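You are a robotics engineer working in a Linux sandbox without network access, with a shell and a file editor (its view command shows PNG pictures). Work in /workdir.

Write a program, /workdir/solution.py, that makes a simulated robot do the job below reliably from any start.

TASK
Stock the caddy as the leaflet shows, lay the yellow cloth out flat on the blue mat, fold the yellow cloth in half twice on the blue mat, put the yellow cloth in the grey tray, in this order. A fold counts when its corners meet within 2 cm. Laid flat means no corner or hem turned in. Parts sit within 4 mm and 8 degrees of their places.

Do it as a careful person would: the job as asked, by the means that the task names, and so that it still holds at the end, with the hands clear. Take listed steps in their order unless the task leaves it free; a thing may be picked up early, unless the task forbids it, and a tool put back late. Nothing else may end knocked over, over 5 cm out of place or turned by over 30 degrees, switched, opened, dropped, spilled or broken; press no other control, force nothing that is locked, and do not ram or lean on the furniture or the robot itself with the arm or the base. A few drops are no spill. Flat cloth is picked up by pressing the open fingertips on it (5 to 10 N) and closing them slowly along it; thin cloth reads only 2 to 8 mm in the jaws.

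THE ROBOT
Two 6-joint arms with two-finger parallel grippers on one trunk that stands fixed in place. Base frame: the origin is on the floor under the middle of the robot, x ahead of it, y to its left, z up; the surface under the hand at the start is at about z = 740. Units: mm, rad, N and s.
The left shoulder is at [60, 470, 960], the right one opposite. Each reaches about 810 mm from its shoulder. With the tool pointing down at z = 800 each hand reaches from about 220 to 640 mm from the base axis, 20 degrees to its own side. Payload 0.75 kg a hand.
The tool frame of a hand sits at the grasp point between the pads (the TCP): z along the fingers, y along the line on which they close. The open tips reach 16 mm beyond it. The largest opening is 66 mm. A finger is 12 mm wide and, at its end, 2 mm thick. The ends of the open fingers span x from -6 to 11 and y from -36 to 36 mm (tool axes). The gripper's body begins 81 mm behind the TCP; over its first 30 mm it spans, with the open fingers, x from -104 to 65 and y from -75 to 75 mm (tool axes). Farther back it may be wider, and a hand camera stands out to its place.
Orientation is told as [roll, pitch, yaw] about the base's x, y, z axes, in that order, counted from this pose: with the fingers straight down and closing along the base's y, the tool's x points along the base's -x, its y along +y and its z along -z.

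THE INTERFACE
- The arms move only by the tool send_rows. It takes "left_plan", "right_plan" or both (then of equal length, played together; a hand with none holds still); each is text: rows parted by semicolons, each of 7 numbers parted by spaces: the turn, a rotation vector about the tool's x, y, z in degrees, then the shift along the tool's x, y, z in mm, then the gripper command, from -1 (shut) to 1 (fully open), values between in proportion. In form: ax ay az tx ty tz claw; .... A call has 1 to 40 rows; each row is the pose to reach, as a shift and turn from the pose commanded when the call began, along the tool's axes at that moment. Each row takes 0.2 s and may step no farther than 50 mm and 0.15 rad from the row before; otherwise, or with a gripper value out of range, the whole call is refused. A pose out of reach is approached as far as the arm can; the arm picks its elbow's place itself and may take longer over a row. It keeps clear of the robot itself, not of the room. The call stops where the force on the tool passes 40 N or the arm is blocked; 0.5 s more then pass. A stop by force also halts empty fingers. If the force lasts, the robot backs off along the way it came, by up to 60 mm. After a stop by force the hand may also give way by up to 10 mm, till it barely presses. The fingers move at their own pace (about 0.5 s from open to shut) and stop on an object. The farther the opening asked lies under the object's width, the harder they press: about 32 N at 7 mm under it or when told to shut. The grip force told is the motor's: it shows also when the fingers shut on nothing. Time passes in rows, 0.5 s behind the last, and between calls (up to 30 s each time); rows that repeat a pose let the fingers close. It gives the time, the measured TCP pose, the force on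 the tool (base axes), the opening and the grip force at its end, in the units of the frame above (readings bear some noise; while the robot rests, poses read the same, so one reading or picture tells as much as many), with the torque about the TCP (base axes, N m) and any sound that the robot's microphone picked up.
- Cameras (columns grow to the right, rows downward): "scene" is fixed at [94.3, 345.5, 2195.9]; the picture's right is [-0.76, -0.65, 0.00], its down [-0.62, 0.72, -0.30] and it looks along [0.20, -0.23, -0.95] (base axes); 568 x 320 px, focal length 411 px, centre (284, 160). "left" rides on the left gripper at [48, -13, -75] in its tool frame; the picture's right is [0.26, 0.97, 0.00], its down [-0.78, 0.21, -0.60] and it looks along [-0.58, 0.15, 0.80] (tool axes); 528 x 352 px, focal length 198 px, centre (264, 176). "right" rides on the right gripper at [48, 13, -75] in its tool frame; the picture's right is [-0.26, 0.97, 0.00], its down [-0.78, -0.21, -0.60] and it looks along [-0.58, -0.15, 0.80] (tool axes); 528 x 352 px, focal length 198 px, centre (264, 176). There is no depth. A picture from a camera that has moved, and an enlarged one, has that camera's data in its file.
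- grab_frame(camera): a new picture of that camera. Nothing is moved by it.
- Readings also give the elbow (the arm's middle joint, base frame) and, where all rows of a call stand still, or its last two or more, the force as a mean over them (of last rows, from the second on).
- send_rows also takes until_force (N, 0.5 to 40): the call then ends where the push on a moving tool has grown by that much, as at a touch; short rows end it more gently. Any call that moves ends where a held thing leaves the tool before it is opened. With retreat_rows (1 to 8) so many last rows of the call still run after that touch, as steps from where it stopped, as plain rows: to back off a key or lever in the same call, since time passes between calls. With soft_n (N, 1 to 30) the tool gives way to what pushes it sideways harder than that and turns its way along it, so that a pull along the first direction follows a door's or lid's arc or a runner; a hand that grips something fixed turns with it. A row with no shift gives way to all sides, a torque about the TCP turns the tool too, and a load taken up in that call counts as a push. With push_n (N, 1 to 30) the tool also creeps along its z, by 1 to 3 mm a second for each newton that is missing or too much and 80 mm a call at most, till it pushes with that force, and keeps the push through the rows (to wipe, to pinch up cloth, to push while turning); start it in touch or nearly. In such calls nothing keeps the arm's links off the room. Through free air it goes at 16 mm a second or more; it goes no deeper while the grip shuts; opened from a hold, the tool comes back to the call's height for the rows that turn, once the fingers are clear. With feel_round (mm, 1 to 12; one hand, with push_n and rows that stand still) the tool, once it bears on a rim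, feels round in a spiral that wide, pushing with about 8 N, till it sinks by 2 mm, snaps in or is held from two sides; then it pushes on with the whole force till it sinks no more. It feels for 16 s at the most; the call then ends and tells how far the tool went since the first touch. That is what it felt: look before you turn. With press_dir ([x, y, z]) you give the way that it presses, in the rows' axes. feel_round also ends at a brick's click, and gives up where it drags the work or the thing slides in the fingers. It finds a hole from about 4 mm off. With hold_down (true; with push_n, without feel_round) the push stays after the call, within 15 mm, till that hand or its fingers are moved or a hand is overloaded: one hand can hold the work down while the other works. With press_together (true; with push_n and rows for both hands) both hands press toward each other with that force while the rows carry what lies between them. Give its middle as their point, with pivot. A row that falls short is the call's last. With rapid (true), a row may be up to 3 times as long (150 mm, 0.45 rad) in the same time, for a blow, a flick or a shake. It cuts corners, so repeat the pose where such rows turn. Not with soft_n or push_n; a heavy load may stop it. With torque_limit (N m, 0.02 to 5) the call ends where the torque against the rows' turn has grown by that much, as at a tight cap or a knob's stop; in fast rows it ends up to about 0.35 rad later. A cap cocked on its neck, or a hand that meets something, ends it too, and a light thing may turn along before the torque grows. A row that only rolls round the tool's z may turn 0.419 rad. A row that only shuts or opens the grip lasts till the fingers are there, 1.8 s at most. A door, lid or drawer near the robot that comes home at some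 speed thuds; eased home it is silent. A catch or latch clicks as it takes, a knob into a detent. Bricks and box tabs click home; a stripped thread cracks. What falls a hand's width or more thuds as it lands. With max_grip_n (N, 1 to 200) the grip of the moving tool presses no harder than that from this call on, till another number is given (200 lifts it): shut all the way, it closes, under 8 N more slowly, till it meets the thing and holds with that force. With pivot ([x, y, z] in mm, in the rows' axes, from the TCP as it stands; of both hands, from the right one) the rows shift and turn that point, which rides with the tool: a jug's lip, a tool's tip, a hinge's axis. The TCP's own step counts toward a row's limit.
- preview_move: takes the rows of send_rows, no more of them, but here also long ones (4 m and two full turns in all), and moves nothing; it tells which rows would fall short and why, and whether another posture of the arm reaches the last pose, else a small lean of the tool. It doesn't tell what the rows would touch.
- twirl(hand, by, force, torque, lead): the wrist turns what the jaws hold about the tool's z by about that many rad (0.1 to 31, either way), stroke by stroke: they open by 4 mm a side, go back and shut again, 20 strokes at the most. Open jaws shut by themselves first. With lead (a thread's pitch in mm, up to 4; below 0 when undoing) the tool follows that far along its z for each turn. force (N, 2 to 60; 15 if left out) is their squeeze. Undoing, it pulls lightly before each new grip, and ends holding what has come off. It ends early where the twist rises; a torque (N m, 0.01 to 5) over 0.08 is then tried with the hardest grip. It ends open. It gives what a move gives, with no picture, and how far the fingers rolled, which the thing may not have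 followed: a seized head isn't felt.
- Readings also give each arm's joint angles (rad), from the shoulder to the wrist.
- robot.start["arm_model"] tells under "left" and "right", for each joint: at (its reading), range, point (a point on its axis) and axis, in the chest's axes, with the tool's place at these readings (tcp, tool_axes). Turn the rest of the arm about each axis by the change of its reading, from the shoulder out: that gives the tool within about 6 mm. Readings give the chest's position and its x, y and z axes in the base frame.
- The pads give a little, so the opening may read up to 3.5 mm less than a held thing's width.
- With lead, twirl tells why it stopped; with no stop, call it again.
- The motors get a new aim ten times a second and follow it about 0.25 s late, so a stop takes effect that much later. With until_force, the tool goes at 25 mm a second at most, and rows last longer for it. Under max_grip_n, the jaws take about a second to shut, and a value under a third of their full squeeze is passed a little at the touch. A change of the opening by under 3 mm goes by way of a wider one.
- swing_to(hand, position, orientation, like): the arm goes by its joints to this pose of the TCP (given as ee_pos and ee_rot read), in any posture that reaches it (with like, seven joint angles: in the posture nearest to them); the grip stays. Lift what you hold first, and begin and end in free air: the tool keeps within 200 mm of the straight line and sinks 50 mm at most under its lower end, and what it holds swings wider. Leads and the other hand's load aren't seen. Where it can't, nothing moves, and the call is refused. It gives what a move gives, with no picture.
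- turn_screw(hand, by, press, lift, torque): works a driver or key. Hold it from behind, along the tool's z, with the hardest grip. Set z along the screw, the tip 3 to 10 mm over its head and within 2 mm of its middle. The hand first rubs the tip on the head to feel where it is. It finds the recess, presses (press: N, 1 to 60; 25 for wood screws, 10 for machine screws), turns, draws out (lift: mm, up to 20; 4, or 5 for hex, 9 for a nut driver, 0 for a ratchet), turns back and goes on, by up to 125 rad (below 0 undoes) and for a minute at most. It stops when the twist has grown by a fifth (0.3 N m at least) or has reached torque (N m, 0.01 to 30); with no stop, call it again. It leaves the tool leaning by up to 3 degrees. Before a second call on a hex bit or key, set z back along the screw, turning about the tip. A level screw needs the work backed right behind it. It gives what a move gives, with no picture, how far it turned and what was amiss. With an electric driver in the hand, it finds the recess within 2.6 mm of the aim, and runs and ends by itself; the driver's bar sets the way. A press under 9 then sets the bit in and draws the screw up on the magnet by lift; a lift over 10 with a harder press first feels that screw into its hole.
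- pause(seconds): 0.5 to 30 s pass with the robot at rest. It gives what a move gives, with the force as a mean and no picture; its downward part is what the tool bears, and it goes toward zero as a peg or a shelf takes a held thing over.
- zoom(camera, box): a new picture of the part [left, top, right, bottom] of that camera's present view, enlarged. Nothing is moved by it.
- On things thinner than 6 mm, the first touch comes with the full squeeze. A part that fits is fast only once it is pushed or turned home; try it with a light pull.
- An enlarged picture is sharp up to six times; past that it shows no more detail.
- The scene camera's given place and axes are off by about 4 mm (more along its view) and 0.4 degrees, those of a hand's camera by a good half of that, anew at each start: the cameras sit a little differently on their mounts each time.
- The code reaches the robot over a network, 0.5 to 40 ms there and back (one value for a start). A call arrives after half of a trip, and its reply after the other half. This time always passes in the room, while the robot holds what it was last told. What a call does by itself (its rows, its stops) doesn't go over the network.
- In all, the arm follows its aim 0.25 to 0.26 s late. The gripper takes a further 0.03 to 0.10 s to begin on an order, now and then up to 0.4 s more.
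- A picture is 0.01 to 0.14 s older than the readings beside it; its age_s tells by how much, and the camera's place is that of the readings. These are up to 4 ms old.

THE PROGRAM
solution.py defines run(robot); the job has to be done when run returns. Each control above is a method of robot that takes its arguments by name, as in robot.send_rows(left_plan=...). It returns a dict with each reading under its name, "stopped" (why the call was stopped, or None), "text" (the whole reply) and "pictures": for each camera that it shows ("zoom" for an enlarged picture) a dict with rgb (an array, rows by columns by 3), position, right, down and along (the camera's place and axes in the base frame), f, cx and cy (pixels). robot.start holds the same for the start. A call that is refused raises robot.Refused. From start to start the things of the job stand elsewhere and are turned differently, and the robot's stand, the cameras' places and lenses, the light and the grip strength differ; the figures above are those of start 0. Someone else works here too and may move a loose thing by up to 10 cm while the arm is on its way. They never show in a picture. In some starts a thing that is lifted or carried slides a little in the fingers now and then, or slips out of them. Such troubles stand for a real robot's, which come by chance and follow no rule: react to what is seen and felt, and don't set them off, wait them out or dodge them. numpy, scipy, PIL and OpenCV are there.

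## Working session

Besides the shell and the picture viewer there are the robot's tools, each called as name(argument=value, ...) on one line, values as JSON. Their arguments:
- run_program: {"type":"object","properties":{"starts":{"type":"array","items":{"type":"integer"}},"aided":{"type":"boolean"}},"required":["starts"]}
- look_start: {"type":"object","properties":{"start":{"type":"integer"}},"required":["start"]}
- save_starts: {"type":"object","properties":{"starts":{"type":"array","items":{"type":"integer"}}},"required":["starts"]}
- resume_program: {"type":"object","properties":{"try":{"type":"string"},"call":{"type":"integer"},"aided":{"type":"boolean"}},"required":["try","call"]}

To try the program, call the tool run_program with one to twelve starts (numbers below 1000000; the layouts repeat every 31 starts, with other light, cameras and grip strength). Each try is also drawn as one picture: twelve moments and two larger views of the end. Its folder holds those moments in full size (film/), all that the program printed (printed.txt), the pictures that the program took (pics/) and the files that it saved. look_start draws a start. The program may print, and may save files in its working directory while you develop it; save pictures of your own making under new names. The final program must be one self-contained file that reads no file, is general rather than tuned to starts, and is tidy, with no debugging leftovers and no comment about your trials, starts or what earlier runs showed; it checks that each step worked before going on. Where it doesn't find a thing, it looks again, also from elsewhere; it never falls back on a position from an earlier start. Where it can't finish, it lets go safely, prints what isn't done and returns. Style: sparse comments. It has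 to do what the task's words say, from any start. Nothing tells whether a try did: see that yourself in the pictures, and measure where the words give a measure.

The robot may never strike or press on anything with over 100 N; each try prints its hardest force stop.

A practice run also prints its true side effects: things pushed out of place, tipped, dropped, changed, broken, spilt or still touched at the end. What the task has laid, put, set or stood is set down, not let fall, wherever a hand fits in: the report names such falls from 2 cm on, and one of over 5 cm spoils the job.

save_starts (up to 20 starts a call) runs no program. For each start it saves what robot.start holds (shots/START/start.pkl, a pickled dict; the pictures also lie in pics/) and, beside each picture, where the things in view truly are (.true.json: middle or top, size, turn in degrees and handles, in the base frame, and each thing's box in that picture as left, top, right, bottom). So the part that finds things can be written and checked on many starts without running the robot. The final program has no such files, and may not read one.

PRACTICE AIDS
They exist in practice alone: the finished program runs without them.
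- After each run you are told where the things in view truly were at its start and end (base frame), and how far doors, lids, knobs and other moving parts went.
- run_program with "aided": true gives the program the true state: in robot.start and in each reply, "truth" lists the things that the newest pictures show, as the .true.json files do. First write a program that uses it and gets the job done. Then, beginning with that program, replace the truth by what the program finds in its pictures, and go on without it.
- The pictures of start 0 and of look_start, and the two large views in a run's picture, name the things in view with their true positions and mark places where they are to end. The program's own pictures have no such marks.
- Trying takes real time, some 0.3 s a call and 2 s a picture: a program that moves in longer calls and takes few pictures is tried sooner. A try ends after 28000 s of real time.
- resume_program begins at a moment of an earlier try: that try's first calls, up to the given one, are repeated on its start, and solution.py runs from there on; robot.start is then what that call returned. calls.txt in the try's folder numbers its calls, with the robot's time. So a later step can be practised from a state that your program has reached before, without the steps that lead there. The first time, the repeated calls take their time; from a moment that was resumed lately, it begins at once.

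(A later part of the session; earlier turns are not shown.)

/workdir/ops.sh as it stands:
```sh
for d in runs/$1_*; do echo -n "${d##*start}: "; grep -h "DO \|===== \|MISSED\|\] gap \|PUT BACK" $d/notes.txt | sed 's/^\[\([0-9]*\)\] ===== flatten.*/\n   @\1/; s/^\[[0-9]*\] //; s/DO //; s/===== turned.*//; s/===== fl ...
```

run_program(starts=[217,218,219,220,221,222,223,224,225,226,227,228], aided=true)

```text
start 217: the program ran to its end; ended at 859 s after 514 calls; force stops 0; side effects: none; picture: runs/112_start217/film.png
truly, at the start (base frame, mm): cleaning caddy middle [337.0, 392.0, 757.0], turned -90.0 degrees; alcohol dispenser middle [497.0, 369.0, 789.0], turned 37.0 degrees; flux remover can middle [498.0, 217.0, 804.0], turned -12.0 degrees; lacquer bottle middle [482.0, 449.0, 786.0], turned 27.0 degrees; swab tube middle [571.0, 330.0, 792.0], turned 67.0 degrees; flux bottle middle [430.0, 540.0, 790.0], turned 180.0 degrees; solder tube middle [517.0, 121.0, 782.0], turned 8.0 degrees; yellow cloth middle [602.0, -264.0, 756.0], its own corners [[558.0, -303.0, 741.0], [620.0, -352.0, 751.0], [721.0, -195.0, 741.0], [554.0, -226.0, 747.0]], 27% lying open; blue mat top [425.0, 60.0, 742.0], turned -90.0 degrees; clean tray top [358.0, -275.0, 744.0], turned -90.0 degrees; grey tray middle [358.0, -275.0, 750.0], turned -90.0 degrees
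truly, at the end (base frame, mm): cleaning caddy middle [338.0, 392.0, 757.0], turned -90.0 degrees; alcohol dispenser middle [365.0, 451.0, 794.0], turned 60.0 degrees; flux remover can middle [366.0, 386.0, 807.0], turned -42.0 degrees; lacquer bottle middle [367.0, 326.0, 791.0], turned 110.0 degrees; flux bottle middle [303.0, 385.0, 795.0], turned 164.0 degrees; solder tube middle [303.0, 325.0, 785.0], turned 45.0 degrees; yellow cloth middle [481.0, 16.0, 746.0], its own corners [[456.0, -56.0, 746.0], [418.0, -129.0, 744.0], [333.0, 116.0, 743.0], [543.0, 170.0, 744.0]], 70% lying open; blue mat top [425.0, 60.0, 742.0], turned -90.0 degrees; clean tray top [358.0, -275.0, 744.0], turned -90.0 degrees; grey tray middle [358.0, -275.0, 750.0], turned -90.0 degrees
TimeoutError

start 218: the program ran to its end; ended at 168 s after 138 calls; force stops 0; side effects: none; picture: runs/112_start218/film.png
truly, at the start (base frame, mm): cleaning caddy middle [369.0, 323.0, 757.0], turned -94.0 degrees; alcohol dispenser middle [740.0, 273.0, 789.0], turned 45.0 degrees; flux remover can middle [587.0, 228.0, 802.0], turned 25.0 degrees; lacquer bottle middle [573.0, 460.0, 786.0], turned -50.0 degrees; swab tube middle [653.0, 276.0, 792.0], turned 6.0 degrees; flux bottle middle [327.0, 96.0, 792.0], turned 149.0 degrees; solder tube middle [531.0, 203.0, 780.0], turned 97.0 degrees; yellow cloth middle [639.0, -377.0, 756.0], its own corners [[586.0, -391.0, 740.0], [625.0, -458.0, 751.0], [759.0, -335.0, 741.0], [601.0, -328.0, 741.0]], 28% lying open; blue mat top [475.0, -40.0, 742.0], turned -90.0 degrees; clean tray top [408.0, -375.0, 744.0], turned -90.0 degrees; grey tray middle [408.0, -375.0, 750.0], turned -90.0 degrees
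truly, at the end (base frame, mm): cleaning caddy middle [370.0, 323.0, 757.0], turned -94.0 degrees; alcohol dispenser middle [400.0, 398.0, 797.0], turned -171.0 degrees; flux remover can middle [587.0, 228.0, 802.0], turned 25.0 degrees; lacquer bottle middle [573.0, 460.0, 786.0], turned -50.0 degrees; swab tube middle [653.0, 276.0, 792.0], turned 6.0 degrees; flux bottle middle [327.0, 96.0, 792.0], turned 149.0 degrees; solder tube middle [531.0, 203.0, 780.0], turned 97.0 degrees; yellow cloth middle [639.0, -377.0, 756.0], its own corners [[586.0, -391.0, 740.0], [625.0, -458.0, 751.0], [759.0, -335.0, 741.0], [601.0, -328.0, 741.0]], 28% lying open; blue mat top [475.0, -40.0, 742.0], turned -90.0 degrees; clean tray top [408.0, -375.0, 744.0], turned -90.0 degrees; grey tray middle [408.0, -375.0, 750.0], turned -90.0 degrees
Stopped: the alcohol dispenser did not go into the caddy. Not done: stocking the caddy, laying the cloth flat, folding it twice, putting it in the tray.

start 219: the program ran to its end; ended at 821 s after 484 calls; force stops 0; side effects: none; picture: runs/112_start219/film.png
truly, at the start (base frame, mm): cleaning caddy middle [329.0, 331.0, 757.0], turned 68.0 degrees; alcohol dispenser middle [696.0, 247.0, 789.0], turned 134.0 degrees; flux remover can middle [594.0, 375.0, 802.0], turned 178.0 degrees; lacquer bottle middle [501.0, 251.0, 786.0], turned 137.0 degrees; swab tube middle [398.0, 54.0, 794.0], turned 54.0 degrees; flux bottle middle [547.0, 146.0, 790.0], turned -110.0 degrees; solder tube middle [556.0, -46.0, 782.0], turned -19.0 degrees; yellow cloth middle [630.0, -455.0, 755.0], its own corners [[589.0, -497.0, 740.0], [644.0, -541.0, 755.0], [694.0, -354.0, 741.0], [585.0, -426.0, 741.0]],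 25% lying open; blue mat top [425.0, -90.0, 742.0], turned -90.0 degrees; clean tray top [358.0, -425.0, 744.0], turned -90.0 degrees; grey tray middle [358.0, -425.0, 750.0], turned -90.0 degrees
truly, at the end (base frame, mm): cleaning caddy middle [329.0, 331.0, 757.0], turned 68.0 degrees; alcohol dispenser middle [282.0, 285.0, 794.0], turned 39.0 degrees; flux remover can middle [306.0, 348.0, 807.0], turned 102.0 degrees; lacquer bottle middle [328.0, 403.0, 791.0], turned 60.0 degrees; swab tube middle [340.0, 262.0, 797.0], turned 69.0 degrees; flux bottle middle [364.0, 324.0, 795.0], turned -104.0 degrees; solder tube middle [387.0, 378.0, 785.0], turned -64.0 degrees; yellow cloth middle [449.0, -91.0, 747.0], its own corners [[393.0, -107.0, 744.0], [473.0, -280.0, 751.0], [295.0, -87.0, 752.0], [462.0, 102.0, 743.0]], 62% lying open; blue mat top [425.0, -90.0, 742.0], turned -90.0 degrees; clean tray top [358.0, -425.0, 744.0], turned -90.0 degrees; grey tray middle [358.0, -425.0, 750.0], turned -90.0 degrees
TimeoutError

start 220: the program ran to its end; ended at 832 s after 446 calls; force stops 0; side effects: none; picture: runs/112_start220/film.png
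truly, at the start (base frame, mm): cleaning caddy middle [363.0, 351.0, 757.0], turned -80.0 degrees; alcohol dispenser middle [621.0, 277.0, 789.0], turned -150.0 degrees; flux remover can middle [510.0, 384.0, 802.0], turned -119.0 degrees; lacquer bottle middle [603.0, 382.0, 786.0], turned 162.0 degrees; swab tube middle [482.0, 142.0, 794.0], turned 99.0 degrees; flux bottle middle [541.0, 144.0, 792.0], turned -13.0 degrees; solder tube middle [509.0, 77.0, 782.0], turned 125.0 degrees; yellow cloth middle [604.0, -382.0, 755.0], its own corners [[565.0, -408.0, 741.0], [613.0, -458.0, 752.0], [699.0, -316.0, 741.0], [567.0, -328.0, 741.0]], 25% lying open; blue mat top [425.0, 10.0, 742.0], turned -90.0 degrees; clean tray top [358.0, -325.0, 744.0], turned -90.0 degrees; grey tray middle [358.0, -325.0, 750.0], turned -90.0 degrees
truly, at the end (base frame, mm): cleaning caddy middle [363.0, 351.0, 757.0], turned -80.0 degrees; alcohol dispenser middle [377.0, 415.0, 794.0], turned -141.0 degrees; flux remover can middle [392.0, 348.0, 807.0], turned -159.0 degrees; lacquer bottle middle [402.0, 290.0, 791.0], turned -97.0 degrees; swab tube middle [317.0, 404.0, 797.0], turned 120.0 degrees; flux bottle middle [330.0, 338.0, 795.0], turned 24.0 degrees; solder tube middle [341.0, 279.0, 785.0], turned 162.0 degrees; yellow cloth middle [388.0, 21.0, 750.0], its own corners [[295.0, -140.0, 743.0], [536.0, -28.0, 752.0], [329.0, 139.0, 766.0], [314.0, 132.0, 757.0]], 58% lying open; blue mat top [425.0, 10.0, 742.0], turned -90.0 degrees; clean tray top [358.0, -325.0, 744.0], turned -90.0 degrees; grey tray middle [358.0, -325.0, 750.0], turned -90.0 degrees
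TimeoutError

start 221: the program ran to its end; ended at 767 s after 443 calls; force stops 0; side effects: clean cloth is still touched; picture: runs/112_start221/film.png
truly, at the start (base frame, mm): cleaning caddy middle [374.0, 337.0, 757.0], turned 165.0 degrees; alcohol dispenser middle [565.0, 371.0, 789.0], turned 138.0 degrees; flux remover can middle [499.0, 74.0, 804.0], turned -145.0 degrees; lacquer bottle middle [665.0, 427.0, 786.0], turned 6.0 degrees; swab tube middle [592.0, 123.0, 794.0], turned 33.0 degrees; flux bottle middle [512.0, 468.0, 790.0], turned 99.0 degrees; solder tube middle [377.0, 517.0, 780.0], turned 145.0 degrees; yellow cloth middle [623.0, -309.0, 756.0], its own corners [[560.0, -325.0, 740.0], [611.0, -393.0, 744.0], [731.0, -256.0, 741.0], [583.0, -265.0, 744.0]], 27% lying open; blue mat top [425.0, 10.0, 742.0], turned -90.0 degrees; clean tray top [358.0, -325.0, 744.0], turned -90.0 degrees; grey tray middle [358.0, -325.0, 750.0], turned -90.0 degrees
truly, at the end (base frame, mm): cleaning caddy middle [375.0, 336.0, 757.0], turned 165.0 degrees; alcohol dispenser middle [427.0, 295.0, 794.0], turned 123.0 degrees; flux remover can middle [362.0, 311.0, 807.0], turned -131.0 degrees; lacquer bottle middle [304.0, 325.0, 791.0], turned -21.0 degrees; swab tube middle [443.0, 356.0, 797.0], turned -11.0 degrees; flux bottle middle [377.0, 372.0, 795.0], turned 172.0 degrees; solder tube middle [320.0, 386.0, 785.0], turned 118.0 degrees; yellow cloth middle [389.0, 590.0, 832.0], its own corners [[336.0, 616.0, 1035.0], [345.0, 637.0, 751.0], [425.0, 563.0, 741.0], [323.0, 634.0, 761.0]], 14% lying open; blue mat top [425.0, 10.0, 742.0], turned -90.0 degrees; clean tray top [358.0, -325.0, 744.0], turned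 -90.0 degrees; grey tray middle [358.0, -325.0, 750.0], turned -90.0 degrees
Stopped: the yellow cloth was not found. Not done: laying the cloth flat, folding it twice, putting it in the tray.

start 222: the program ran to its end; ended at 707 s after 406 calls; force stops 1, the hardest at 40 N; side effects: none; picture: runs/112_start222/film.png
truly, at the start (base frame, mm): cleaning caddy middle [367.0, 436.0, 757.0], turned 53.0 degrees; alcohol dispenser middle [705.0, 298.0, 789.0], turned 33.0 degrees; flux remover can middle [502.0, 53.0, 804.0], turned 62.0 degrees; lacquer bottle middle [544.0, 485.0, 786.0], turned -158.0 degrees; swab tube middle [477.0, 256.0, 792.0], turned -101.0 degrees; flux bottle middle [316.0, 139.0, 792.0], turned 50.0 degrees; solder tube middle [364.0, 266.0, 780.0], turned 18.0 degrees; yellow cloth middle [591.0, -340.0, 755.0], its own corners [[544.0, -354.0, 741.0], [600.0, -425.0, 754.0], [704.0, -302.0, 741.0], [555.0, -281.0, 741.0]], 26% lying open; blue mat top [425.0, 10.0, 742.0], turned -90.0 degrees; clean tray top [358.0, -325.0, 744.0], turned -90.0 degrees; grey tray middle [358.0, -325.0, 750.0], turned -90.0 degrees; leaflet middle [777.0, 10.0, 873.0], turned -90.0 degrees
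truly, at the end (base frame, mm): cleaning caddy middle [367.0, 436.0, 757.0], turned 53.0 degrees; alcohol dispenser middle [310.0, 404.0, 794.0], turned -57.0 degrees; flux remover can middle [350.0, 459.0, 807.0], turned 179.0 degrees; lacquer bottle middle [385.0, 506.0, 791.0], turned 72.0 degrees; swab tube middle [361.0, 366.0, 797.0], turned -93.0 degrees; flux bottle middle [400.0, 421.0, 795.0], turned 79.0 degrees; solder tube middle [435.0, 467.0, 785.0], turned 6.0 degrees; yellow cloth middle [358.0, -323.0, 748.0], its own corners [[290.0, -261.0, 753.0], [303.0, -249.0, 744.0], [303.0, -247.0, 745.0], [298.0, -248.0, 747.0]], 26% lying open; blue mat top [425.0, 10.0, 742.0], turned -90.0 degrees; clean tray top [358.0, -325.0, 744.0], turned -90.0 degrees; grey tray middle [358.0, -325.0, 750.0], turned -90.0 degrees
Done.

start 223: the program ran to its end; ended at 822 s after 427 calls; force stops 1, the hardest at 40 N; side effects: none; picture: runs/112_start223/film.png
truly, at the start (base frame, mm): cleaning caddy middle [384.0, 315.0, 757.0], turned 178.0 degrees; alcohol dispenser middle [609.0, 276.0, 789.0], turned 121.0 degrees; flux remover can middle [726.0, 336.0, 802.0], turned -114.0 degrees; lacquer bottle middle [476.0, 54.0, 788.0], turned 116.0 degrees; swab tube middle [520.0, 231.0, 792.0], turned 147.0 degrees; flux bottle middle [282.0, 458.0, 790.0], turned -61.0 degrees; solder tube middle [268.0, 65.0, 782.0], turned -11.0 degrees; yellow cloth middle [624.0, -411.0, 756.0], its own corners [[578.0, -442.0, 741.0], [622.0, -503.0, 754.0], [723.0, -362.0, 741.0], [593.0, -348.0, 741.0]], 31% lying open; blue mat top [425.0, -40.0, 742.0], turned -90.0 degrees; clean tray top [358.0, -375.0, 744.0], turned -90.0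 degrees; grey tray middle [358.0, -375.0, 750.0], turned -90.0 degrees
truly, at the end (base frame, mm): cleaning caddy middle [384.0, 315.0, 757.0], turned 178.0 degrees; alcohol dispenser middle [444.0, 286.0, 794.0], turned 115.0 degrees; flux remover can middle [375.0, 287.0, 807.0], turned -72.0 degrees; lacquer bottle middle [317.0, 290.0, 791.0], turned 156.0 degrees; swab tube middle [446.0, 349.0, 797.0], turned 96.0 degrees; flux bottle middle [379.0, 350.0, 795.0], turned 26.0 degrees; solder tube middle [320.0, 353.0, 785.0], turned -33.0 degrees; yellow cloth middle [438.0, -29.0, 744.0], its own corners [[566.0, 123.0, 749.0], [292.0, 85.0, 749.0], [316.0, -190.0, 744.0], [557.0, -118.0, 750.0]], 93% lying open; blue mat top [425.0, -40.0, 742.0], turned -90.0 degrees; clean tray top [358.0, -375.0, 744.0], turned -90.0 degrees; grey tray middle [358.0, -375.0, 750.0], turned -90.0 degrees
TimeoutError

start 224: the program ran to its end; ended at 390 s after 344 calls; force stops 0; side effects: none; picture: runs/112_start224/film.png
truly, at the start (base frame, mm): cleaning caddy middle [359.0, 316.0, 757.0], turned -87.0 degrees; alcohol dispenser middle [547.0, 471.0, 789.0], turned -64.0 degrees; flux remover can middle [554.0, 378.0, 802.0], turned -152.0 degrees; lacquer bottle middle [420.0, 73.0, 788.0], turned 95.0 degrees; swab tube middle [459.0, 458.0, 792.0], turned 124.0 degrees; flux bottle middle [657.0, 245.0, 790.0], turned -150.0 degrees; solder tube middle [531.0, 150.0, 782.0], turned 100.0 degrees; yellow cloth middle [631.0, -414.0, 756.0], its own corners [[585.0, -442.0, 741.0], [670.0, -465.0, 741.0], [722.0, -345.0, 741.0], [572.0, -383.0, 743.0]], 27% lying open; blue mat top [475.0, -40.0, 742.0], turned -90.0 degrees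; clean tray top [408.0, -375.0, 744.0], turned -90.0 degrees; grey tray middle [408.0, -375.0, 750.0], turned -90.0 degrees
truly, at the end (base frame, mm): cleaning caddy middle [363.0, 314.0, 757.0], turned -87.0 degrees; alcohol dispenser middle [385.0, 376.0, 794.0], turned -126.0 degrees; flux remover can middle [391.0, 310.0, 807.0], turned 163.0 degrees; lacquer bottle middle [395.0, 249.0, 791.0], turned -131.0 degrees; swab tube middle [323.0, 372.0, 797.0], turned 105.0 degrees; flux bottle middle [329.0, 305.0, 795.0], turned -88.0 degrees; solder tube middle [470.0, 447.0, 780.0], turned 131.0 degrees; yellow cloth middle [631.0, -414.0, 756.0], its own corners [[585.0, -442.0, 741.0], [670.0, -465.0, 741.0], [722.0, -345.0, 741.0], [572.0, -383.0, 743.0]], 27% lying open; blue mat top [475.0, -40.0, 742.0], turned -90.0 degrees; clean tray top [408.0, -375.0, 744.0], turned -90.0 degrees; grey tray middle [408.0, -375.0, 750.0], turned -90.0 degrees
Stopped: the solder tube did not go into the caddy. Not done: stocking the caddy, laying the cloth flat, folding it twice, putting it in the tray.

start 225: the program ran to its end; ended at 824 s after 418 calls; force stops 0; side effects: none; picture: runs/112_start225/film.png
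truly, at the start (base frame, mm): cleaning caddy middle [336.0, 476.0, 757.0], turned 92.0 degrees; alcohol dispenser middle [316.0, 318.0, 789.0], turned -122.0 degrees; flux remover can middle [595.0, 546.0, 802.0], turned 164.0 degrees; lacquer bottle middle [344.0, 171.0, 788.0], turned -24.0 degrees; swab tube middle [516.0, 437.0, 792.0], turned 65.0 degrees; flux bottle middle [462.0, 361.0, 790.0], turned 146.0 degrees; solder tube middle [607.0, 359.0, 780.0], turned -56.0 degrees; yellow cloth middle [603.0, -288.0, 756.0], its own corners [[571.0, -327.0, 741.0], [630.0, -373.0, 752.0], [687.0, -198.0, 741.0], [543.0, -255.0, 741.0]], 27% lying open; blue mat top [425.0, 60.0, 742.0], turned -90.0 degrees; clean tray top [358.0, -275.0, 744.0], turned -90.0 degrees; grey tray middle [358.0, -275.0, 750.0], turned -90.0 degrees
truly, at the end (base frame, mm): cleaning caddy middle [336.0, 475.0, 757.0], turned 92.0 degrees; alcohol dispenser middle [314.0, 414.0, 794.0], turned -103.0 degrees; lacquer bottle middle [306.0, 541.0, 791.0], turned -63.0 degrees; swab tube middle [376.0, 417.0, 797.0], turned 54.0 degrees; solder tube middle [369.0, 542.0, 785.0], turned -46.0 degrees; yellow cloth middle [430.0, 27.0, 745.0], its own corners [[572.0, -110.0, 743.0], [295.0, -99.0, 751.0], [298.0, 166.0, 755.0], [529.0, 121.0, 743.0]], 91% lying open; blue mat top [425.0, 60.0, 742.0], turned -90.0 degrees; clean tray top [358.0, -275.0, 744.0], turned -90.0 degrees; grey tray middle [358.0, -275.0, 750.0], turned -90.0 degrees
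TimeoutError

start 226: the program ran to its end; ended at 836 s after 483 calls; force stops 0; side effects: none; picture: runs/112_start226/film.png
truly, at the start (base frame, mm): cleaning caddy middle [401.0, 291.0, 757.0], turned -92.0 degrees; alcohol dispenser middle [396.0, 68.0, 791.0], turned 51.0 degrees; flux remover can middle [572.0, 153.0, 804.0], turned -66.0 degrees; lacquer bottle middle [513.0, 280.0, 786.0], turned -71.0 degrees; swab tube middle [672.0, 216.0, 792.0], turned -172.0 degrees; flux bottle middle [628.0, 372.0, 790.0], turned 51.0 degrees; solder tube middle [305.0, 337.0, 780.0], turned -164.0 degrees; yellow cloth middle [645.0, -401.0, 755.0], its own corners [[603.0, -435.0, 741.0], [652.0, -484.0, 757.0], [743.0, -327.0, 741.0], [595.0, -361.0, 741.0]], 28% lying open; blue mat top [475.0, -40.0, 742.0], turned -90.0 degrees; clean tray top [408.0, -375.0, 744.0], turned -90.0 degrees; grey tray middle [408.0, -375.0, 750.0], turned -90.0 degrees
truly, at the end (base frame, mm): cleaning caddy middle [402.0, 291.0, 757.0], turned -92.0 degrees; alcohol dispenser middle [430.0, 350.0, 794.0], turned 83.0 degrees; flux remover can middle [429.0, 283.0, 807.0], turned -92.0 degrees; lacquer bottle middle [428.0, 224.0, 791.0], turned -113.0 degrees; swab tube middle [367.0, 352.0, 797.0], turned -127.0 degrees; flux bottle middle [366.0, 285.0, 795.0], turned 59.0 degrees; solder tube middle [365.0, 225.0, 785.0], turned -175.0 degrees; yellow cloth middle [492.0, -65.0, 750.0], its own corners [[327.0, -102.0, 751.0], [393.0, -45.0, 746.0], [643.0, 24.0, 743.0], [506.0, -77.0, 751.0]], 35% lying open; blue mat top [475.0, -40.0, 742.0], turned -90.0 degrees; clean tray top [408.0, -375.0, 744.0], turned -90.0 degrees; grey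 tray middle [408.0, -375.0, 750.0], turned -90.0 degrees
TimeoutError

start 227: the program ran to its end; ended at 853 s after 463 calls; force stops 0; side effects: none; picture: runs/112_start227/film.png
truly, at the start (base frame, mm): cleaning caddy middle [376.0, 188.0, 758.0], turned 84.0 degrees; alcohol dispenser middle [496.0, 259.0, 789.0], turned 85.0 degrees; flux remover can middle [465.0, 361.0, 802.0], turned -80.0 degrees; lacquer bottle middle [290.0, 352.0, 786.0], turned -48.0 degrees; swab tube middle [489.0, 48.0, 794.0], turned 156.0 degrees; flux bottle middle [532.0, 374.0, 790.0], turned 36.0 degrees; solder tube middle [670.0, 302.0, 780.0], turned 67.0 degrees; yellow cloth middle [617.0, -385.0, 755.0], its own corners [[570.0, -421.0, 740.0], [638.0, -447.0, 741.0], [705.0, -300.0, 741.0], [569.0, -328.0, 741.0]], 27% lying open; blue mat top [425.0, -40.0, 742.0], turned -90.0 degrees; clean tray top [358.0, -375.0, 744.0], turned -90.0 degrees; grey tray middle [358.0, -375.0, 750.0], turned -90.0 degrees
truly, at the end (base frame, mm): cleaning caddy middle [376.0, 188.0, 758.0], turned 84.0 degrees; alcohol dispenser middle [344.0, 133.0, 796.0], turned 60.0 degrees; flux remover can middle [350.0, 199.0, 809.0], turned -139.0 degrees; lacquer bottle middle [356.0, 258.0, 791.0], turned -118.0 degrees; swab tube middle [405.0, 126.0, 799.0], turned -174.0 degrees; flux bottle middle [412.0, 192.0, 796.0], turned 23.0 degrees; solder tube middle [418.0, 251.0, 786.0], turned -9.0 degrees; yellow cloth middle [384.0, -93.0, 747.0], its own corners [[408.0, -233.0, 743.0], [418.0, -212.0, 752.0], [459.0, 28.0, 757.0], [480.0, 18.0, 743.0]], 43% lying open; blue mat top [425.0, -40.0, 742.0], turned -90.0 degrees; clean tray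 top [358.0, -375.0, 744.0], turned -90.0 degrees; grey tray middle [358.0, -375.0, 750.0], turned -90.0 degrees
TimeoutError

start 228: the program ran to its end; ended at 849 s after 464 calls; force stops 0; side effects: none; picture: runs/112_start228/film.png
truly, at the start (base frame, mm): cleaning caddy middle [391.0, 364.0, 757.0], turned 171.0 degrees; alcohol dispenser middle [719.0, 277.0, 789.0], turned -162.0 degrees; flux remover can middle [537.0, 216.0, 802.0], turned 12.0 degrees; lacquer bottle middle [538.0, 428.0, 786.0], turned 158.0 degrees; swab tube middle [422.0, 209.0, 792.0], turned 158.0 degrees; flux bottle middle [644.0, 214.0, 790.0], turned 168.0 degrees; solder tube middle [545.0, 351.0, 780.0], turned 97.0 degrees; yellow cloth middle [622.0, -383.0, 756.0], its own corners [[563.0, -408.0, 741.0], [620.0, -468.0, 752.0], [736.0, -325.0, 741.0], [566.0, -347.0, 742.0]], 27% lying open; blue mat top [475.0, -40.0, 742.0], turned -90.0 degrees; clean tray top [408.0, -375.0, 744.0], turned -90.0 degrees; grey tray middle [408.0, -375.0, 750.0], turned -90.0 degrees
truly, at the end (base frame, mm): cleaning caddy middle [394.0, 363.0, 757.0], turned 171.0 degrees; alcohol dispenser middle [450.0, 328.0, 794.0], turned 165.0 degrees; flux remover can middle [384.0, 335.0, 807.0], turned 18.0 degrees; lacquer bottle middle [325.0, 346.0, 791.0], turned 156.0 degrees; swab tube middle [460.0, 389.0, 797.0], turned 107.0 degrees; flux bottle middle [393.0, 398.0, 795.0], turned 133.0 degrees; solder tube middle [335.0, 407.0, 785.0], turned 98.0 degrees; yellow cloth middle [383.0, 11.0, 746.0], its own corners [[452.0, 134.0, 743.0], [443.0, -104.0, 743.0], [429.0, -138.0, 745.0], [443.0, 144.0, 751.0]], 47% lying open; blue mat top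 [475.0, -40.0, 742.0], turned -90.0 degrees; clean tray top [408.0, -375.0, 744.0], turned -90.0 degrees; grey tray middle [408.0, -375.0, 750.0], turned -90.0 degrees
TimeoutError
```

```bash
cd /workdir; bash ops.sh 112; python3 fa.py 112 1; python3 fa.py 112 2; python3 fa.py 112 t
```

```text
217:  @254 tip ch x ch x hemn hem s FLAT FOLD1(282 8 264 30 ) g28:145,284 @411 x hemn x ch tip hemn 
218: 
219:  @241 tip ch hemn hem hemF hem s FLAT FOLD1( 85 281 3 278 ) g12:139,281 g54:138,281 @402 hemn ch tip ch 
220:  @198 tip ch hem s FLAT FOLD1(272 7 281 11 ) g13:140,285 g8:137,285 FOLD2(22 32 13 4 ) g26:141,149 @319 tip x hemn hem s FLAT FOLD1(274 36 259 20 ) g34:151,279 @427 hemn 
221:  @198 tip ch hemn hem FLAT FOLD1( 4 273 11 277 ) g9:140,285 g10:140,285 PUT BACK FOLD2( 9 16 5 5 ) g17:145,140 TRAY( 2 25 6 18 ) g24:141,153 @361 tip ch tip 
222:  @198 tip ch hemn hem hemF s FLAT FOLD1( 6 282 3 276 ) g2:139,285 g11:139,285 FOLD2( 3 10 1 6 ) g3:148,139 x TRAY( 3 10 1 6 ) TRAY(15 18 2 5 ) g14:148,152 
223:  @198 tip ch tip ch tip tip ch ch hemn hem s hemF hem 
224: 
225:  @199 tip ch ch tip hemn hem hemF hem hemF hem hemF hem 
226:  @234 tip ch hemn hem s FLAT FOLD1(273 5 282 12 ) g8:140,283 g20:141,283 FOLD2(19 10 7 28 ) g65:143,157 @380 tip tip hemn hemn ch tip 
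227:  @198 tip ch hemn hem s hemF s FLAT FOLD1(276 19 266 7 ) g14:138,290 g19:136,290 FOLD2( 6 18 15 9 ) @370 tip ch hemn s FLAT 
228:  @217 tip ch x hemn hem s FLAT FOLD1( 11 264 26 276 ) g4:139,287 g23:137,287 @340 hemn hemn s hem s hemF s FLAT 
217 403 F1  -3 | tip -34,-28 Bmv   0,  0  -1, -2 T-B  -7, -7 >  -7, -4 z 1/ 5 | tip -36, 24 Bmv   3, -1   1,  0 T-B -30, 11 >  24, 17 z 3/ 1
219 386 F1  -6 | tip -36,-35 Bmv   0, -1  10, -4 T-B -80, -9 > -84,-13 z 7/ 3 | tip -35, 21 Bmv   0,  0   1, -1 T-B -18,  0 >  -3,  0 z 1/12
220 283 F1  -1 | tip -35,-27 Bmv   0,  0  -3,  2 T-B -11, -7 >  -2, -7 z 1/13 | tip -31, 20 Bmv   0,  0  -2, -2 T-B -23,  1 > -11,  2 z 1/16
220 419 F1   2 | tip -53,-15 Bmv  12,  0   6, -5 T-B -37,  0 > -35,  3 z 6/ 5 | tip -28, 30 Bmv   0,  0  -3,  1 T-B -12, 17 > -11, 16 z 9/ 2
221 296 F1   4 | tip -34,-15 Bmv   0,  0  -2, -2 T-B  -3,  1 >  -2,  3 z 1/ 6 | tip -34, 26 Bmv   0,  0  -5, -3 T-B -19,  5 >  -8,  7 z 1/17
222 322 F1   0 | tip -36,-23 Bmv   0,  0  -6,  1 T-B -15, -5 >  -5, -3 z 1/16 | tip -28, 25 Bmv   0,  0   0,  0 T-B  -5, 12 >   1,  3 z 1/ 1
226 341 F1  -4 | tip -32,-30 Bmv   0,  0  -4, -1 T-B -24, -9 >  -9, -8 z 1/13 | tip -34, 16 Bmv   0,  0   2, -3 T-B  -7,  2 >  -5,  1 z 4/ 4
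227 336 F1   2 | tip -39,-17 Bmv   0,  0  -3, -2 T-B  -5,  0 >  -5,  5 z 1/ 1 | tip -34, 29 Bmv   0,  1   0,  2 T-B   2, 20 >  11, 15 z 2/ 7
228 330 F1   6 | tip -31, -6 Bmv   1,  0   7,  4 T-B  -5, 17 >  -3, 11 z 8/ 1 | tip -29, 34 Bmv   0,  0  -9,  1 T-B  -6, 22 >  14, 22 z10/15
220 317 F2 T2-B2   6,  3 B2-tipL -28,-33 | tip -23, 28 Bmv  -3,  5 | go   4,  9 -24, 13 | T1 T2 B2   3,  2  21, 14 -10,  8 z [ 1  4  8 19]
221 342 F2 T2-B2  22, -1 B2-tipR -33,-28 | tip -28, 22 Bmv  -6,  4 | go -11, -2 -10, -2 | T1 T2 B2   7,  5  -7, -3  -2, -5 z [ 1  3  1 10]
222 362 F2 T2-B2   3,  7 B2-tipL -30,-31 | tip -26, 22 Bmv  -2,  4 | go  -1, -3  -1, -6 | T1 T2 B2   1, -1   1, -7   0,-10 z [0 1 1 8]
226 378 F2 T2-B2   6, 10 B2-tipL -31,-29 | tip -13, 32 Bmv -11,  6 | go  14, 17  -5, 10 | T1 T2 B2  10,  1  23, 15  -3,  6 z [2 1 1 8]
227 370 F2 T2-B2  17,-10 B2-tipR -30,-34 | tip -21, 26 Bmv  -7,-11 | go  12,-11   1,  1 | T1 T2 B2   9,  3  12,-12   4,  4 z [ 1  1 10  6]
221 359 tray | f2   7,  5  -7, -3  -2, -5 | end   2,  1 -21, -8 -15,-10
222 402 tray | f2   1, -1   1, -7   0,-10 | end   2,  0   1, -5 -12,-13
```

```bash
cd /workdir; sed -n '/== alcohol/,$p' runs/112_start218/notes.txt | grep -v "lower\|down\|best" | cut -c1-120 | head -40; echo; sed -n '/== solder/,$p' runs/112_start224/notes.txt | grep -v "down\|best" | cut -c1-130 | head -32
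```

```text
[20] == alcohol dispenser 30.80
[24] fit alcohol dispenser left 88 / 92 rms 0.49 y 1.44 d [-1.44 -0.89  0.11 -0.    0.02  0.  ]
[29] closed 50.60
[31] fit alcohol dispenser left 16 / 23 rms 0.29 y 0.69 d [-0.33  0.56  0.39  0.43  0.96 -0.  ]
[32] fit alcohol dispenser left 20 / 25 rms 0.53 y 0.53 d [-0.58  0.55  0.53  0.43  1.08 -0.  ]
[32] fit alcohol dispenser left 19 / 25 rms 0.22 y 2.44 d [-0.22  0.59  6.82  0.45  1.12 -0.  ]
[32] fit alcohol dispenser left 20 / 25 rms 0.24 y 4.63 d [ 0.09  0.56 13.13  0.43  1.2   0.  ]
[32] fit alcohol dispenser left 4 / 22 rms 0.39 y 0.31 d [-0.44  0.45  0.22 -0.42 -0.44  0.  ]
[32] fit alcohol dispenser left 51 / 73 rms 0.33 y 1.41 d [-2.18 -2.76  1.37  1.4  -0.59 -0.  ]
[32] fit alcohol dispenser left 34 / 69 rms 0.43 y 3.65 d [-5.83  5.66  1.9   6.33  0.68 -0.  ]
[32] fit alcohol dispenser left 23 / 72 rms 0.64 y 3.10 d [ 5.72 -2.02 -0.17 -0.86 -6.4  -0.  ]
[32] fit alcohol dispenser left 63 / 73 rms 0.63 y 4.32 d [ 7.22  1.22  7.04  1.11 -7.49 -0.  ]
[32] fit alcohol dispenser left 11 / 51 rms 0.80 y 2.42 d [ 3.41 -0.91  6.08 -0.33 -1.43 -0.  ]
[32] fit alcohol dispenser left 27 / 75 rms 0.45 y 2.81 d [ 4.46 -3.97  2.42 -4.96 -0.87  0.  ]
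[32] fit alcohol dispenser left 34 / 74 rms 0.57 y 3.62 d [ 4.11 -7.14  1.26 -6.34 -1.15 -0.  ]
[32] fit alcohol dispenser left 56 / 72 rms 0.34 y 4.12 d [ 9.45 -3.36  1.19 -2.56 -5.67 -0.  ]
[32] fit alcohol dispenser left 21 / 22 rms 1.24 y 1.64 d [ 2.07 -0.92 -1.54 -0.42  3.75 -0.  ]
[32] fit alcohol dispenser left 21 / 22 rms 1.27 y 2.20 d [ 2.39 -0.93  4.37 -0.48  3.76 -0.  ]
[32] fit alcohol dispenser left 19 / 22 rms 1.11 y 3.96 d [ 2.83 -0.96 10.25 -0.56  3.71  0.  ]
[32] fit alcohol dispenser left 8 / 39 rms 0.75 y 1.75 d [-2.31  0.7   2.54  2.93  1.86 -0.  ]
[32] fit alcohol dispenser left 6 / 24 rms 0.71 y 0.82 d [-0.93  0.83  0.83 -1.37 -1.2   0.  ]
[32] fit alcohol dispenser left 6 / 31 rms 0.67 y 1.30 d [-1.91  0.85  1.14 -1.39 -2.49  0.  ]
[32] GLOBAL 0.95
[32] hold [18.01 -1.23  0.64] [ -0.69 -10.55  -0.08] 50.60
[34] fit alcohol dispenser left 18 / 20 rms 2.38 y 0.24 d [ 0.04 -0.13 -0.04 -0.31 -0.12  0.  ]
[34] hold [ 0.04 -0.12 -0.04] [-0.31 -0.12 -0.01] 50.60
[35] fit caddy left 132 / 133 rms 0.20 y 1.05 d [ 0.8   0.28  0.35 -0.07 -0.08 -0.11]
[37] fit alcohol dispenser left 18 / 20 rms 2.40 y 0.22 d [ 0.11 -0.33  0.02 -0.21 -0.09  0.  ]
[37] hold [ 0.11 -0.33  0.03] [-0.21 -0.09 -0.01] 50.60
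[38] fit caddy left 143 / 146 rms 0.22 y 0.70 d [-0.34 -0.22  0.29  0.01  0.03 -0.01]
[48] fit alcohol dispenser left 18 / 20 rms 1.08 y 0.69 d [-0.84 -1.46 -0.25 -0.85  0.74 -0.  ]
[48] fit alcohol dispenser left 18 / 20 rms 1.07 y 2.18 d [-0.6  -1.34  5.91 -0.78  0.8  -0.  ]
[48] fit alcohol dispenser left 17 / 20 rms 0.99 y 4.26 d [-0.27 -1.22 12.02 -0.72  0.82 -0.  ]
[48] fit alcohol dispenser left 3 / 24 rms 0.24 y 1.43 d [-1.01  2.94  0.97 -2.42  0.98 -0.  ]
[48] fit alcohol dispenser left 18 / 23 rms 0.45 y 1.58 d [-3.33  0.86  1.85  0.66 -2.1   0.  ]
[48] fit alcohol dispenser left 15 / 70 rms 0.78 y 1.64 d [-2.18 -2.11  3.53  0.34 -0.18 -0.  ]
[48] fit alcohol dispenser left 62 / 70 rms 0.43 y 4.91 d [-5.44 -6.98 10.15 -3.16  2.44  0.  ]
[48] fit alcohol dispenser left 68 / 72 rms 0.57 y 8.83 d [ -8.4  -13.21  17.68  -7.81   4.72   0.  ]
[48] fit alcohol dispenser left 51 / 68 rms 0.19 y 1.22 d [-2.43 -2.39  0.16  0.55 -0.84  0.  ]
[48] fit alcohol dispenser left 51 / 70 rms 0.17 y 1.26 d [-2.55 -2.49  0.11  0.55 -0.76  0.  ]

[204] == solder tube 213.00
[208] fit solder tube left 92 / 100 rms 0.95 y 1.02 d [-0.93  0.49 -0.11 -0.05 -0.04 -0.  ]
[213] closed 19.60
[215] fit solder tube left 47 / 47 rms 0.40 y 1.13 d [ 0.36  0.76  1.5  -0.56  0.9   0.  ]
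[215] hold [0.36 0.76 1.5 ] [-0.56  0.91  0.  ] 19.60
[217] fit solder tube left 43 / 44 rms 0.34 y 0.28 d [-0.16  0.11  0.37 -0.03 -0.06  0.  ]
[217] hold [-0.16  0.1   0.37] [-0.03 -0.06 -0.  ] 19.60
[218] fit caddy left 45 / 87 rms 0.45 y 1.66 d [ 1.7   3.13  0.24  0.06  0.04 -1.16]
[219] lower 46.00 [-0.86  0.63 46.44] [-0.01  0.1 ] [ 0.1 -1.4  2.4] [ 1.  1.  1.  1. -1. -1.]
[220] fit solder tube left 44 / 44 rms 0.59 y 0.20 d [-0.12  0.02  0.25  0.08 -0.03  0.  ]
[220] hold [-0.12  0.02  0.25] [ 0.08 -0.03  0.  ] 19.60
[221] fit caddy left 34 / 76 rms 0.60 y 0.51 d [ 0.39  0.18  0.07 -0.02 -0.09 -0.3 ]
[222] search caddy [362. 314.] -90.00 1.21 254
[222] fit caddy left 29 / 76 rms 0.27 y 1.36 d [-3.32  5.32  0.13 -0.04  0.02  2.92]
[227] search caddy [362. 314.] -85.00 1.16 1373
[227] fit caddy left 54 / 55 rms 0.59 y 1.08 d [-4.5   1.79 -0.22 -0.05  0.03 -2.27]
[227] fit caddy scene 146 / 164 rms 0.28 y 1.20 d [ 0.18 -0.22  0.   -0.09  0.03  0.04]
[229] fit solder tube left 43 / 44 rms 0.32 y 0.39 d [-0.03  0.12  0.47  0.22 -0.22  0.  ]
[229] hold [-0.04  0.12  0.47] [ 0.22 -0.23  0.  ] 19.60
[230] fit caddy left 57 / 85 rms 0.42 y 1.95 d [ 1.79  0.97  0.18  0.36  0.19 -1.19]
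[231] lower 46.00 [-1.47  1.41 45.51] [ 0.21 -0.1 ] [ 0.9 -0.5  1.7] [ 0.24  1.    1.    0.01 -1.   -0.6 ]
[232] fit solder tube left 44 / 46 rms 0.23 y 0.25 d [-0.15  0.    0.38 -0.05 -0.06 -0.  ]
[232] hold [-0.15  0.    0.38] [-0.05 -0.06 -0.  ] 19.60
[233] fit caddy left 33 / 74 rms 0.49 y 0.74 d [ 0.57  0.05  0.09  0.06 -0.09 -0.54]
[234] search caddy [362. 314.] -90.00 1.21 260
[234] fit caddy left 30 / 76 rms 0.25 y 1.36 d [-3.39  5.11  0.14 -0.06  0.07  2.93]
[239] search caddy [362. 314.] -85.00 1.19 1396
[239] fit caddy left 51 / 55 rms 0.53 y 0.98 d [-3.85  1.84 -0.25 -0.05  0.04 -2.06]
[239] fit caddy scene 150 / 168 rms 0.28 y 0.99 d [ 0.03 -0.19  0.01 -0.07 -0.01  0.02]
[241] fit solder tube left 43 / 44 rms 0.25 y 0.19 d [ 0.1   0.08 -0.12  0.13 -0.06  0.  ]
[241] hold [ 0.1   0.08 -0.11] [ 0.13 -0.06  0.  ] 19.60
[242] fit caddy left 61 / 85 rms 0.42 y 1.84 d [ 1.15  0.77  0.22  0.36  0.14 -1.23]
```

```bash
cd /workdir && cat build.sh && cat src/main.py && wc src/*.py && cat src/logger.py
```

```text
#!/bin/bash
cd /workdir; cat src/core.py src/vision.py src/job.py src/stock.py src/cloth.py src/fold.py src/logger.py src/$1.py > solution.py; python3 -m py_compile solution.py; date
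PAR.update(rounds=24, lag1=9, lag2=2, close=0, pins1=(22,), pins2=(55, 22), tmax=820)  # DEV
@logged  # DEV
def run(robot):
    job = Job(robot)
    try:
        job.stock_caddy()
        job.stow_cloth()
        print('Done.')
    except (Failed, robot.Refused) as trouble:
        print('Stopped: %s. Not done: %s.' % (trouble, ', '.join(STEPS[job.done:])))
    job.finish()
   627   4542  35882 src/cloth.py
   465   3216  26298 src/cloth_072.py
   490   3365  27474 src/cloth_076.py
   538   3643  29859 src/cloth_079.py
   569   3996  32130 src/cloth_089.py
   591   4263  33944 src/cloth_091.py
   398   2151  15931 src/core.py
    27    228   1569 src/core0.py
    20     47    976 src/exp1.py
     8     10    395 src/exp10.py
     9     15    337 src/exp11.py
    50    123   3282 src/exp12.py
    16     28    926 src/exp13.py
    15     37    983 src/exp14.py
    11     16    671 src/exp15.py
    20     52   1478 src/exp16.py
    11     18    711 src/exp17.py
    11     16    472 src/exp18.py
    17     30    947 src/exp19.py
    18     48    934 src/exp2.py
    26     46   1491 src/exp20.py
    22     55   1035 src/exp21.py
    22     49   1364 src/exp22.py
    48    160   3043 src/exp23.py
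    23     40   1137 src/exp24.py
    35     64   1701 src/exp25.py
    32     65   1742 src/exp26.py
    29    135   1967 src/exp27.py
     8      9    378 src/exp28.py
    32     55   1702 src/exp29.py
     6     10    163 src/exp3.py
     8      9    468 src/exp30.py
    10     53    501 src/exp31.py
    17     36    745 src/exp4.py
    16     56   1059 src/exp5.py
    10     11    312 src/exp6.py
    45    129   2901 src/exp7.py
    23     53   1447 src/exp8.py
    33     94   2232 src/exp9.py
    33     93   1643 src/expl.py
   292   1881  15650 src/fold.py
   174   1327  10552 src/fold_072.py
    97    830   6401 src/fold_076.py
   107    879   6964 src/fold_079.py
   132    996   7987 src/fold_089.py
   132   1002   8015 src/fold_091.py
   114    886   6999 src/fold_old.py
   127    640   5749 src/job.py
  1962  12075  97503 src/keep070.py
    86    633   5319 src/logger.py
    11     37    377 src/main.py
   220   1200  10756 src/stock.py
   541   3346  25986 src/vision.py
  8384  52798 450488 total
import pickle as _pk, time as _tm, traceback as _tb
LOG = []
NOTES = []
def note(*a):
    NOTES.append('[%d] ' % len(LOG) + ' '.join(np.array2string(x, precision=2, suppress_small=True, max_line_width=200).replace('\n', '') if isinstance(x, np.ndarray) else '%.2f' % x if isinstance(x, float) else str(x) for x in a))
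def keep(**k):
    if LOG: LOG[-1].setdefault('extra', {}).update(k)
class Logged:
    def __init__(s, r):
        s._r = r; s.start = r.start; s.Refused = r.Refused
    def __getattr__(s, n):
        def f(**k):
            t = _tm.time()
            if LOG and LOG[-1]['reply'].get('time_s', 0) > PAR.get('tmax', 1e9) and n == 'zoom': raise TimeoutError
            try:
                a = getattr(s._r, n)(**k)
            except s.Refused as e:
                LOG.append(dict(call=n, args=k, reply={'refused': str(e)}, real=0)); raise
            LOG.append(dict(call=n, args=k, reply={x: y for x, y in a.items() if x != 'pictures'}, real=_tm.time() - t))
            return a
        return f
def logged(main):
    def run(robot):
        t = _tm.time()
        _pk.dump({k: v for k, v in robot.start.items() if k != 'pictures'}, open('start.pkl', 'wb'))
        try:
            main(Logged(robot))
        except Exception:
            note(_tb.format_exc()); print(_tb.format_exc().split('\n')[-2])
        note('real', _tm.time() - t, 'cpu', _tm.process_time())
        _pk.dump(LOG, open('log.pkl', 'wb')); open('notes.txt', 'w').write('\n'.join(NOTES) + '\n')
    return run
def snap(view, world, tag):
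    im = np.clip(view.rgb, 0, 255).astype(np.uint8)
    im[view.classes == 0] = im[view.classes == 0] // 2 + np.uint8([70, 0, 70])
    for (x, y), g in zip(*world.debug): cv2.circle(im, (int(x * 16), int(y * 16)), 20, (0, 255, 0) if g else (255, 0, 0), -1, cv2.LINE_AA, 4)
    SNAPS.append((len(LOG), tag, im))
    if len(SNAPS) > 300: SNAPS.pop(0)
SNAPS = []
SHOWN = []
def show(k, s, outline=False):
    im = np.clip(s.rgb, 0, 255).astype(np.uint8).copy()
    c = [t for t in LOG[-1]['reply'].get('truth', []) if t['name'] == 'yellow cloth']
    if c:
        C = np.array(c[0]['own_corners']); m = [t for r in [k.body.robot.start] + [l['reply'] for l in LOG[:12]] for t in r.get('truth', []) if t['name'] == 'blue mat']
        C[:, :2] += k.world.mat.xy - m[0]['top'][:2]; s.true = C
        if not outline: note('cloth', C.astype(int), c[0]['lies_open'], c[0]['top_z'], 'area', s.area ** .5, norm(C - np.roll(C, 1, 0)).astype(int))
        for j, p in enumerate(C): cv2.circle(im, tuple(int(v) for v in p[:2] - s.origin), 5, [(255, 0, 0), (0, 255, 0), (255, 0, 255), (0, 255, 255)][j], 1)
    if outline and s.found: cv2.polylines(im, [np.int32(s.points - s.origin)], True, (255, 255, 255))
    im = np.ascontiguousarray(im.transpose(1, 0, 2)[::-1, ::-1, ::-1])
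    cv2.putText(im, str(len(LOG)), (40, 60), 0, .7, (255, 255, 255), 2)
    cv2.imwrite('top_%03d.png' % len(LOG), im)
def dump(w, name='world.pkl'):
    _pk.dump((w.x, w.P, [(t.base, t.stocked) for t in w.things], w.gains), open(name, 'wb'))
def resumed(robot, run):
    import json
    d = '/workdir/runs/' + run; now = robot.start
    robot.start = _pk.load(open(d + '/start.pkl', 'rb'))
    robot.start['pictures'] = {c: dict(json.load(open(f'{d}/pics/000_{c}.json')), rgb=cv2.imread(f'{d}/pics/000_{c}.png')) for c in ('scene', 'left', 'right')}
    b = Body(robot); w = World(b)
    w.x[:], w.P, B, w.gains = _pk.load(open(d + '/world.pkl', 'rb'))
    for t, x in zip(w.things, B): t.base, t.stocked = x if isinstance(x, tuple) else (x, False)
    b.take(robot.pause(seconds=.5))
    for a in b.arms.values(): b.swing(a, a.tool)
    return b, w, 'left_ee_pos' in now
def closeup(w, a, r=55):
    w.zoom(a.side, tips(a.tool) + ring(8) * r)
    c = [t for t in LOG[-1]['reply'].get('truth', []) if t['name'] == 'yellow cloth']
    if c:
        m = [t for t in w.body.robot.start['truth'] if t['name'] == 'blue mat']
        C = np.array(c[0]['own_corners']) + at(w.mat.xy - m[0]['top'][:2], 0) - tips(a.tool)
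        note('corner-tip', a.side, C[norm(C).argmin()].round())
def variant(first):
    import glob, os
    return sum(int(os.path.basename(d)[:3]) >= first for d in glob.glob('/workdir/runs/*') if os.path.exists(d + '/notes.txt'))
def corners(w):
    c = [t for t in LOG[-1]['reply'].get('truth', []) if t['name'] == 'yellow cloth']
    m = [t for r in [w.body.robot.start] + [l['reply'] for l in LOG[:12]] for t in r.get('truth', []) if t['name'] == 'blue mat']
    return np.array(c[0]['own_corners']) + at(w.mat.xy - m[0]['top'][:2], 0) if c else np.zeros((4, 3))
def state(w,arms,tag): note(tag,'tips',[tips(a.tool).round().astype(int).tolist() for a in arms],'C',corners(w).round().astype(int).tolist())
PAR = {}
def vary(edge=False): PAR.update(mode='A' if edge else str(np.random.choice(list(PAR['modes']))), wing=int(np.random.choice([13, 21])))
def rep(w, s, tag):
    C = corners(w); D = C - np.roll(C, 1, 0)
    note('=====', tag, '3d', norm(D).round(), 'xy', norm(D[:, :2]).round(), 'diag', norm(C[:2] - C[2:]).round(), 'sides', s.sides.round(), 'ang', s.angles(14)[s.ends].round(), 'area', s.area ** .5)
def tell_flaw(f, s): note('flaw', s.rucks(), s.sides.round(), np.array([s.recess(k) for k in range(4)]).round(), 'over', f.world.mat.beyond(s.quad).max(), (s.middle - f.centre).round())
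```

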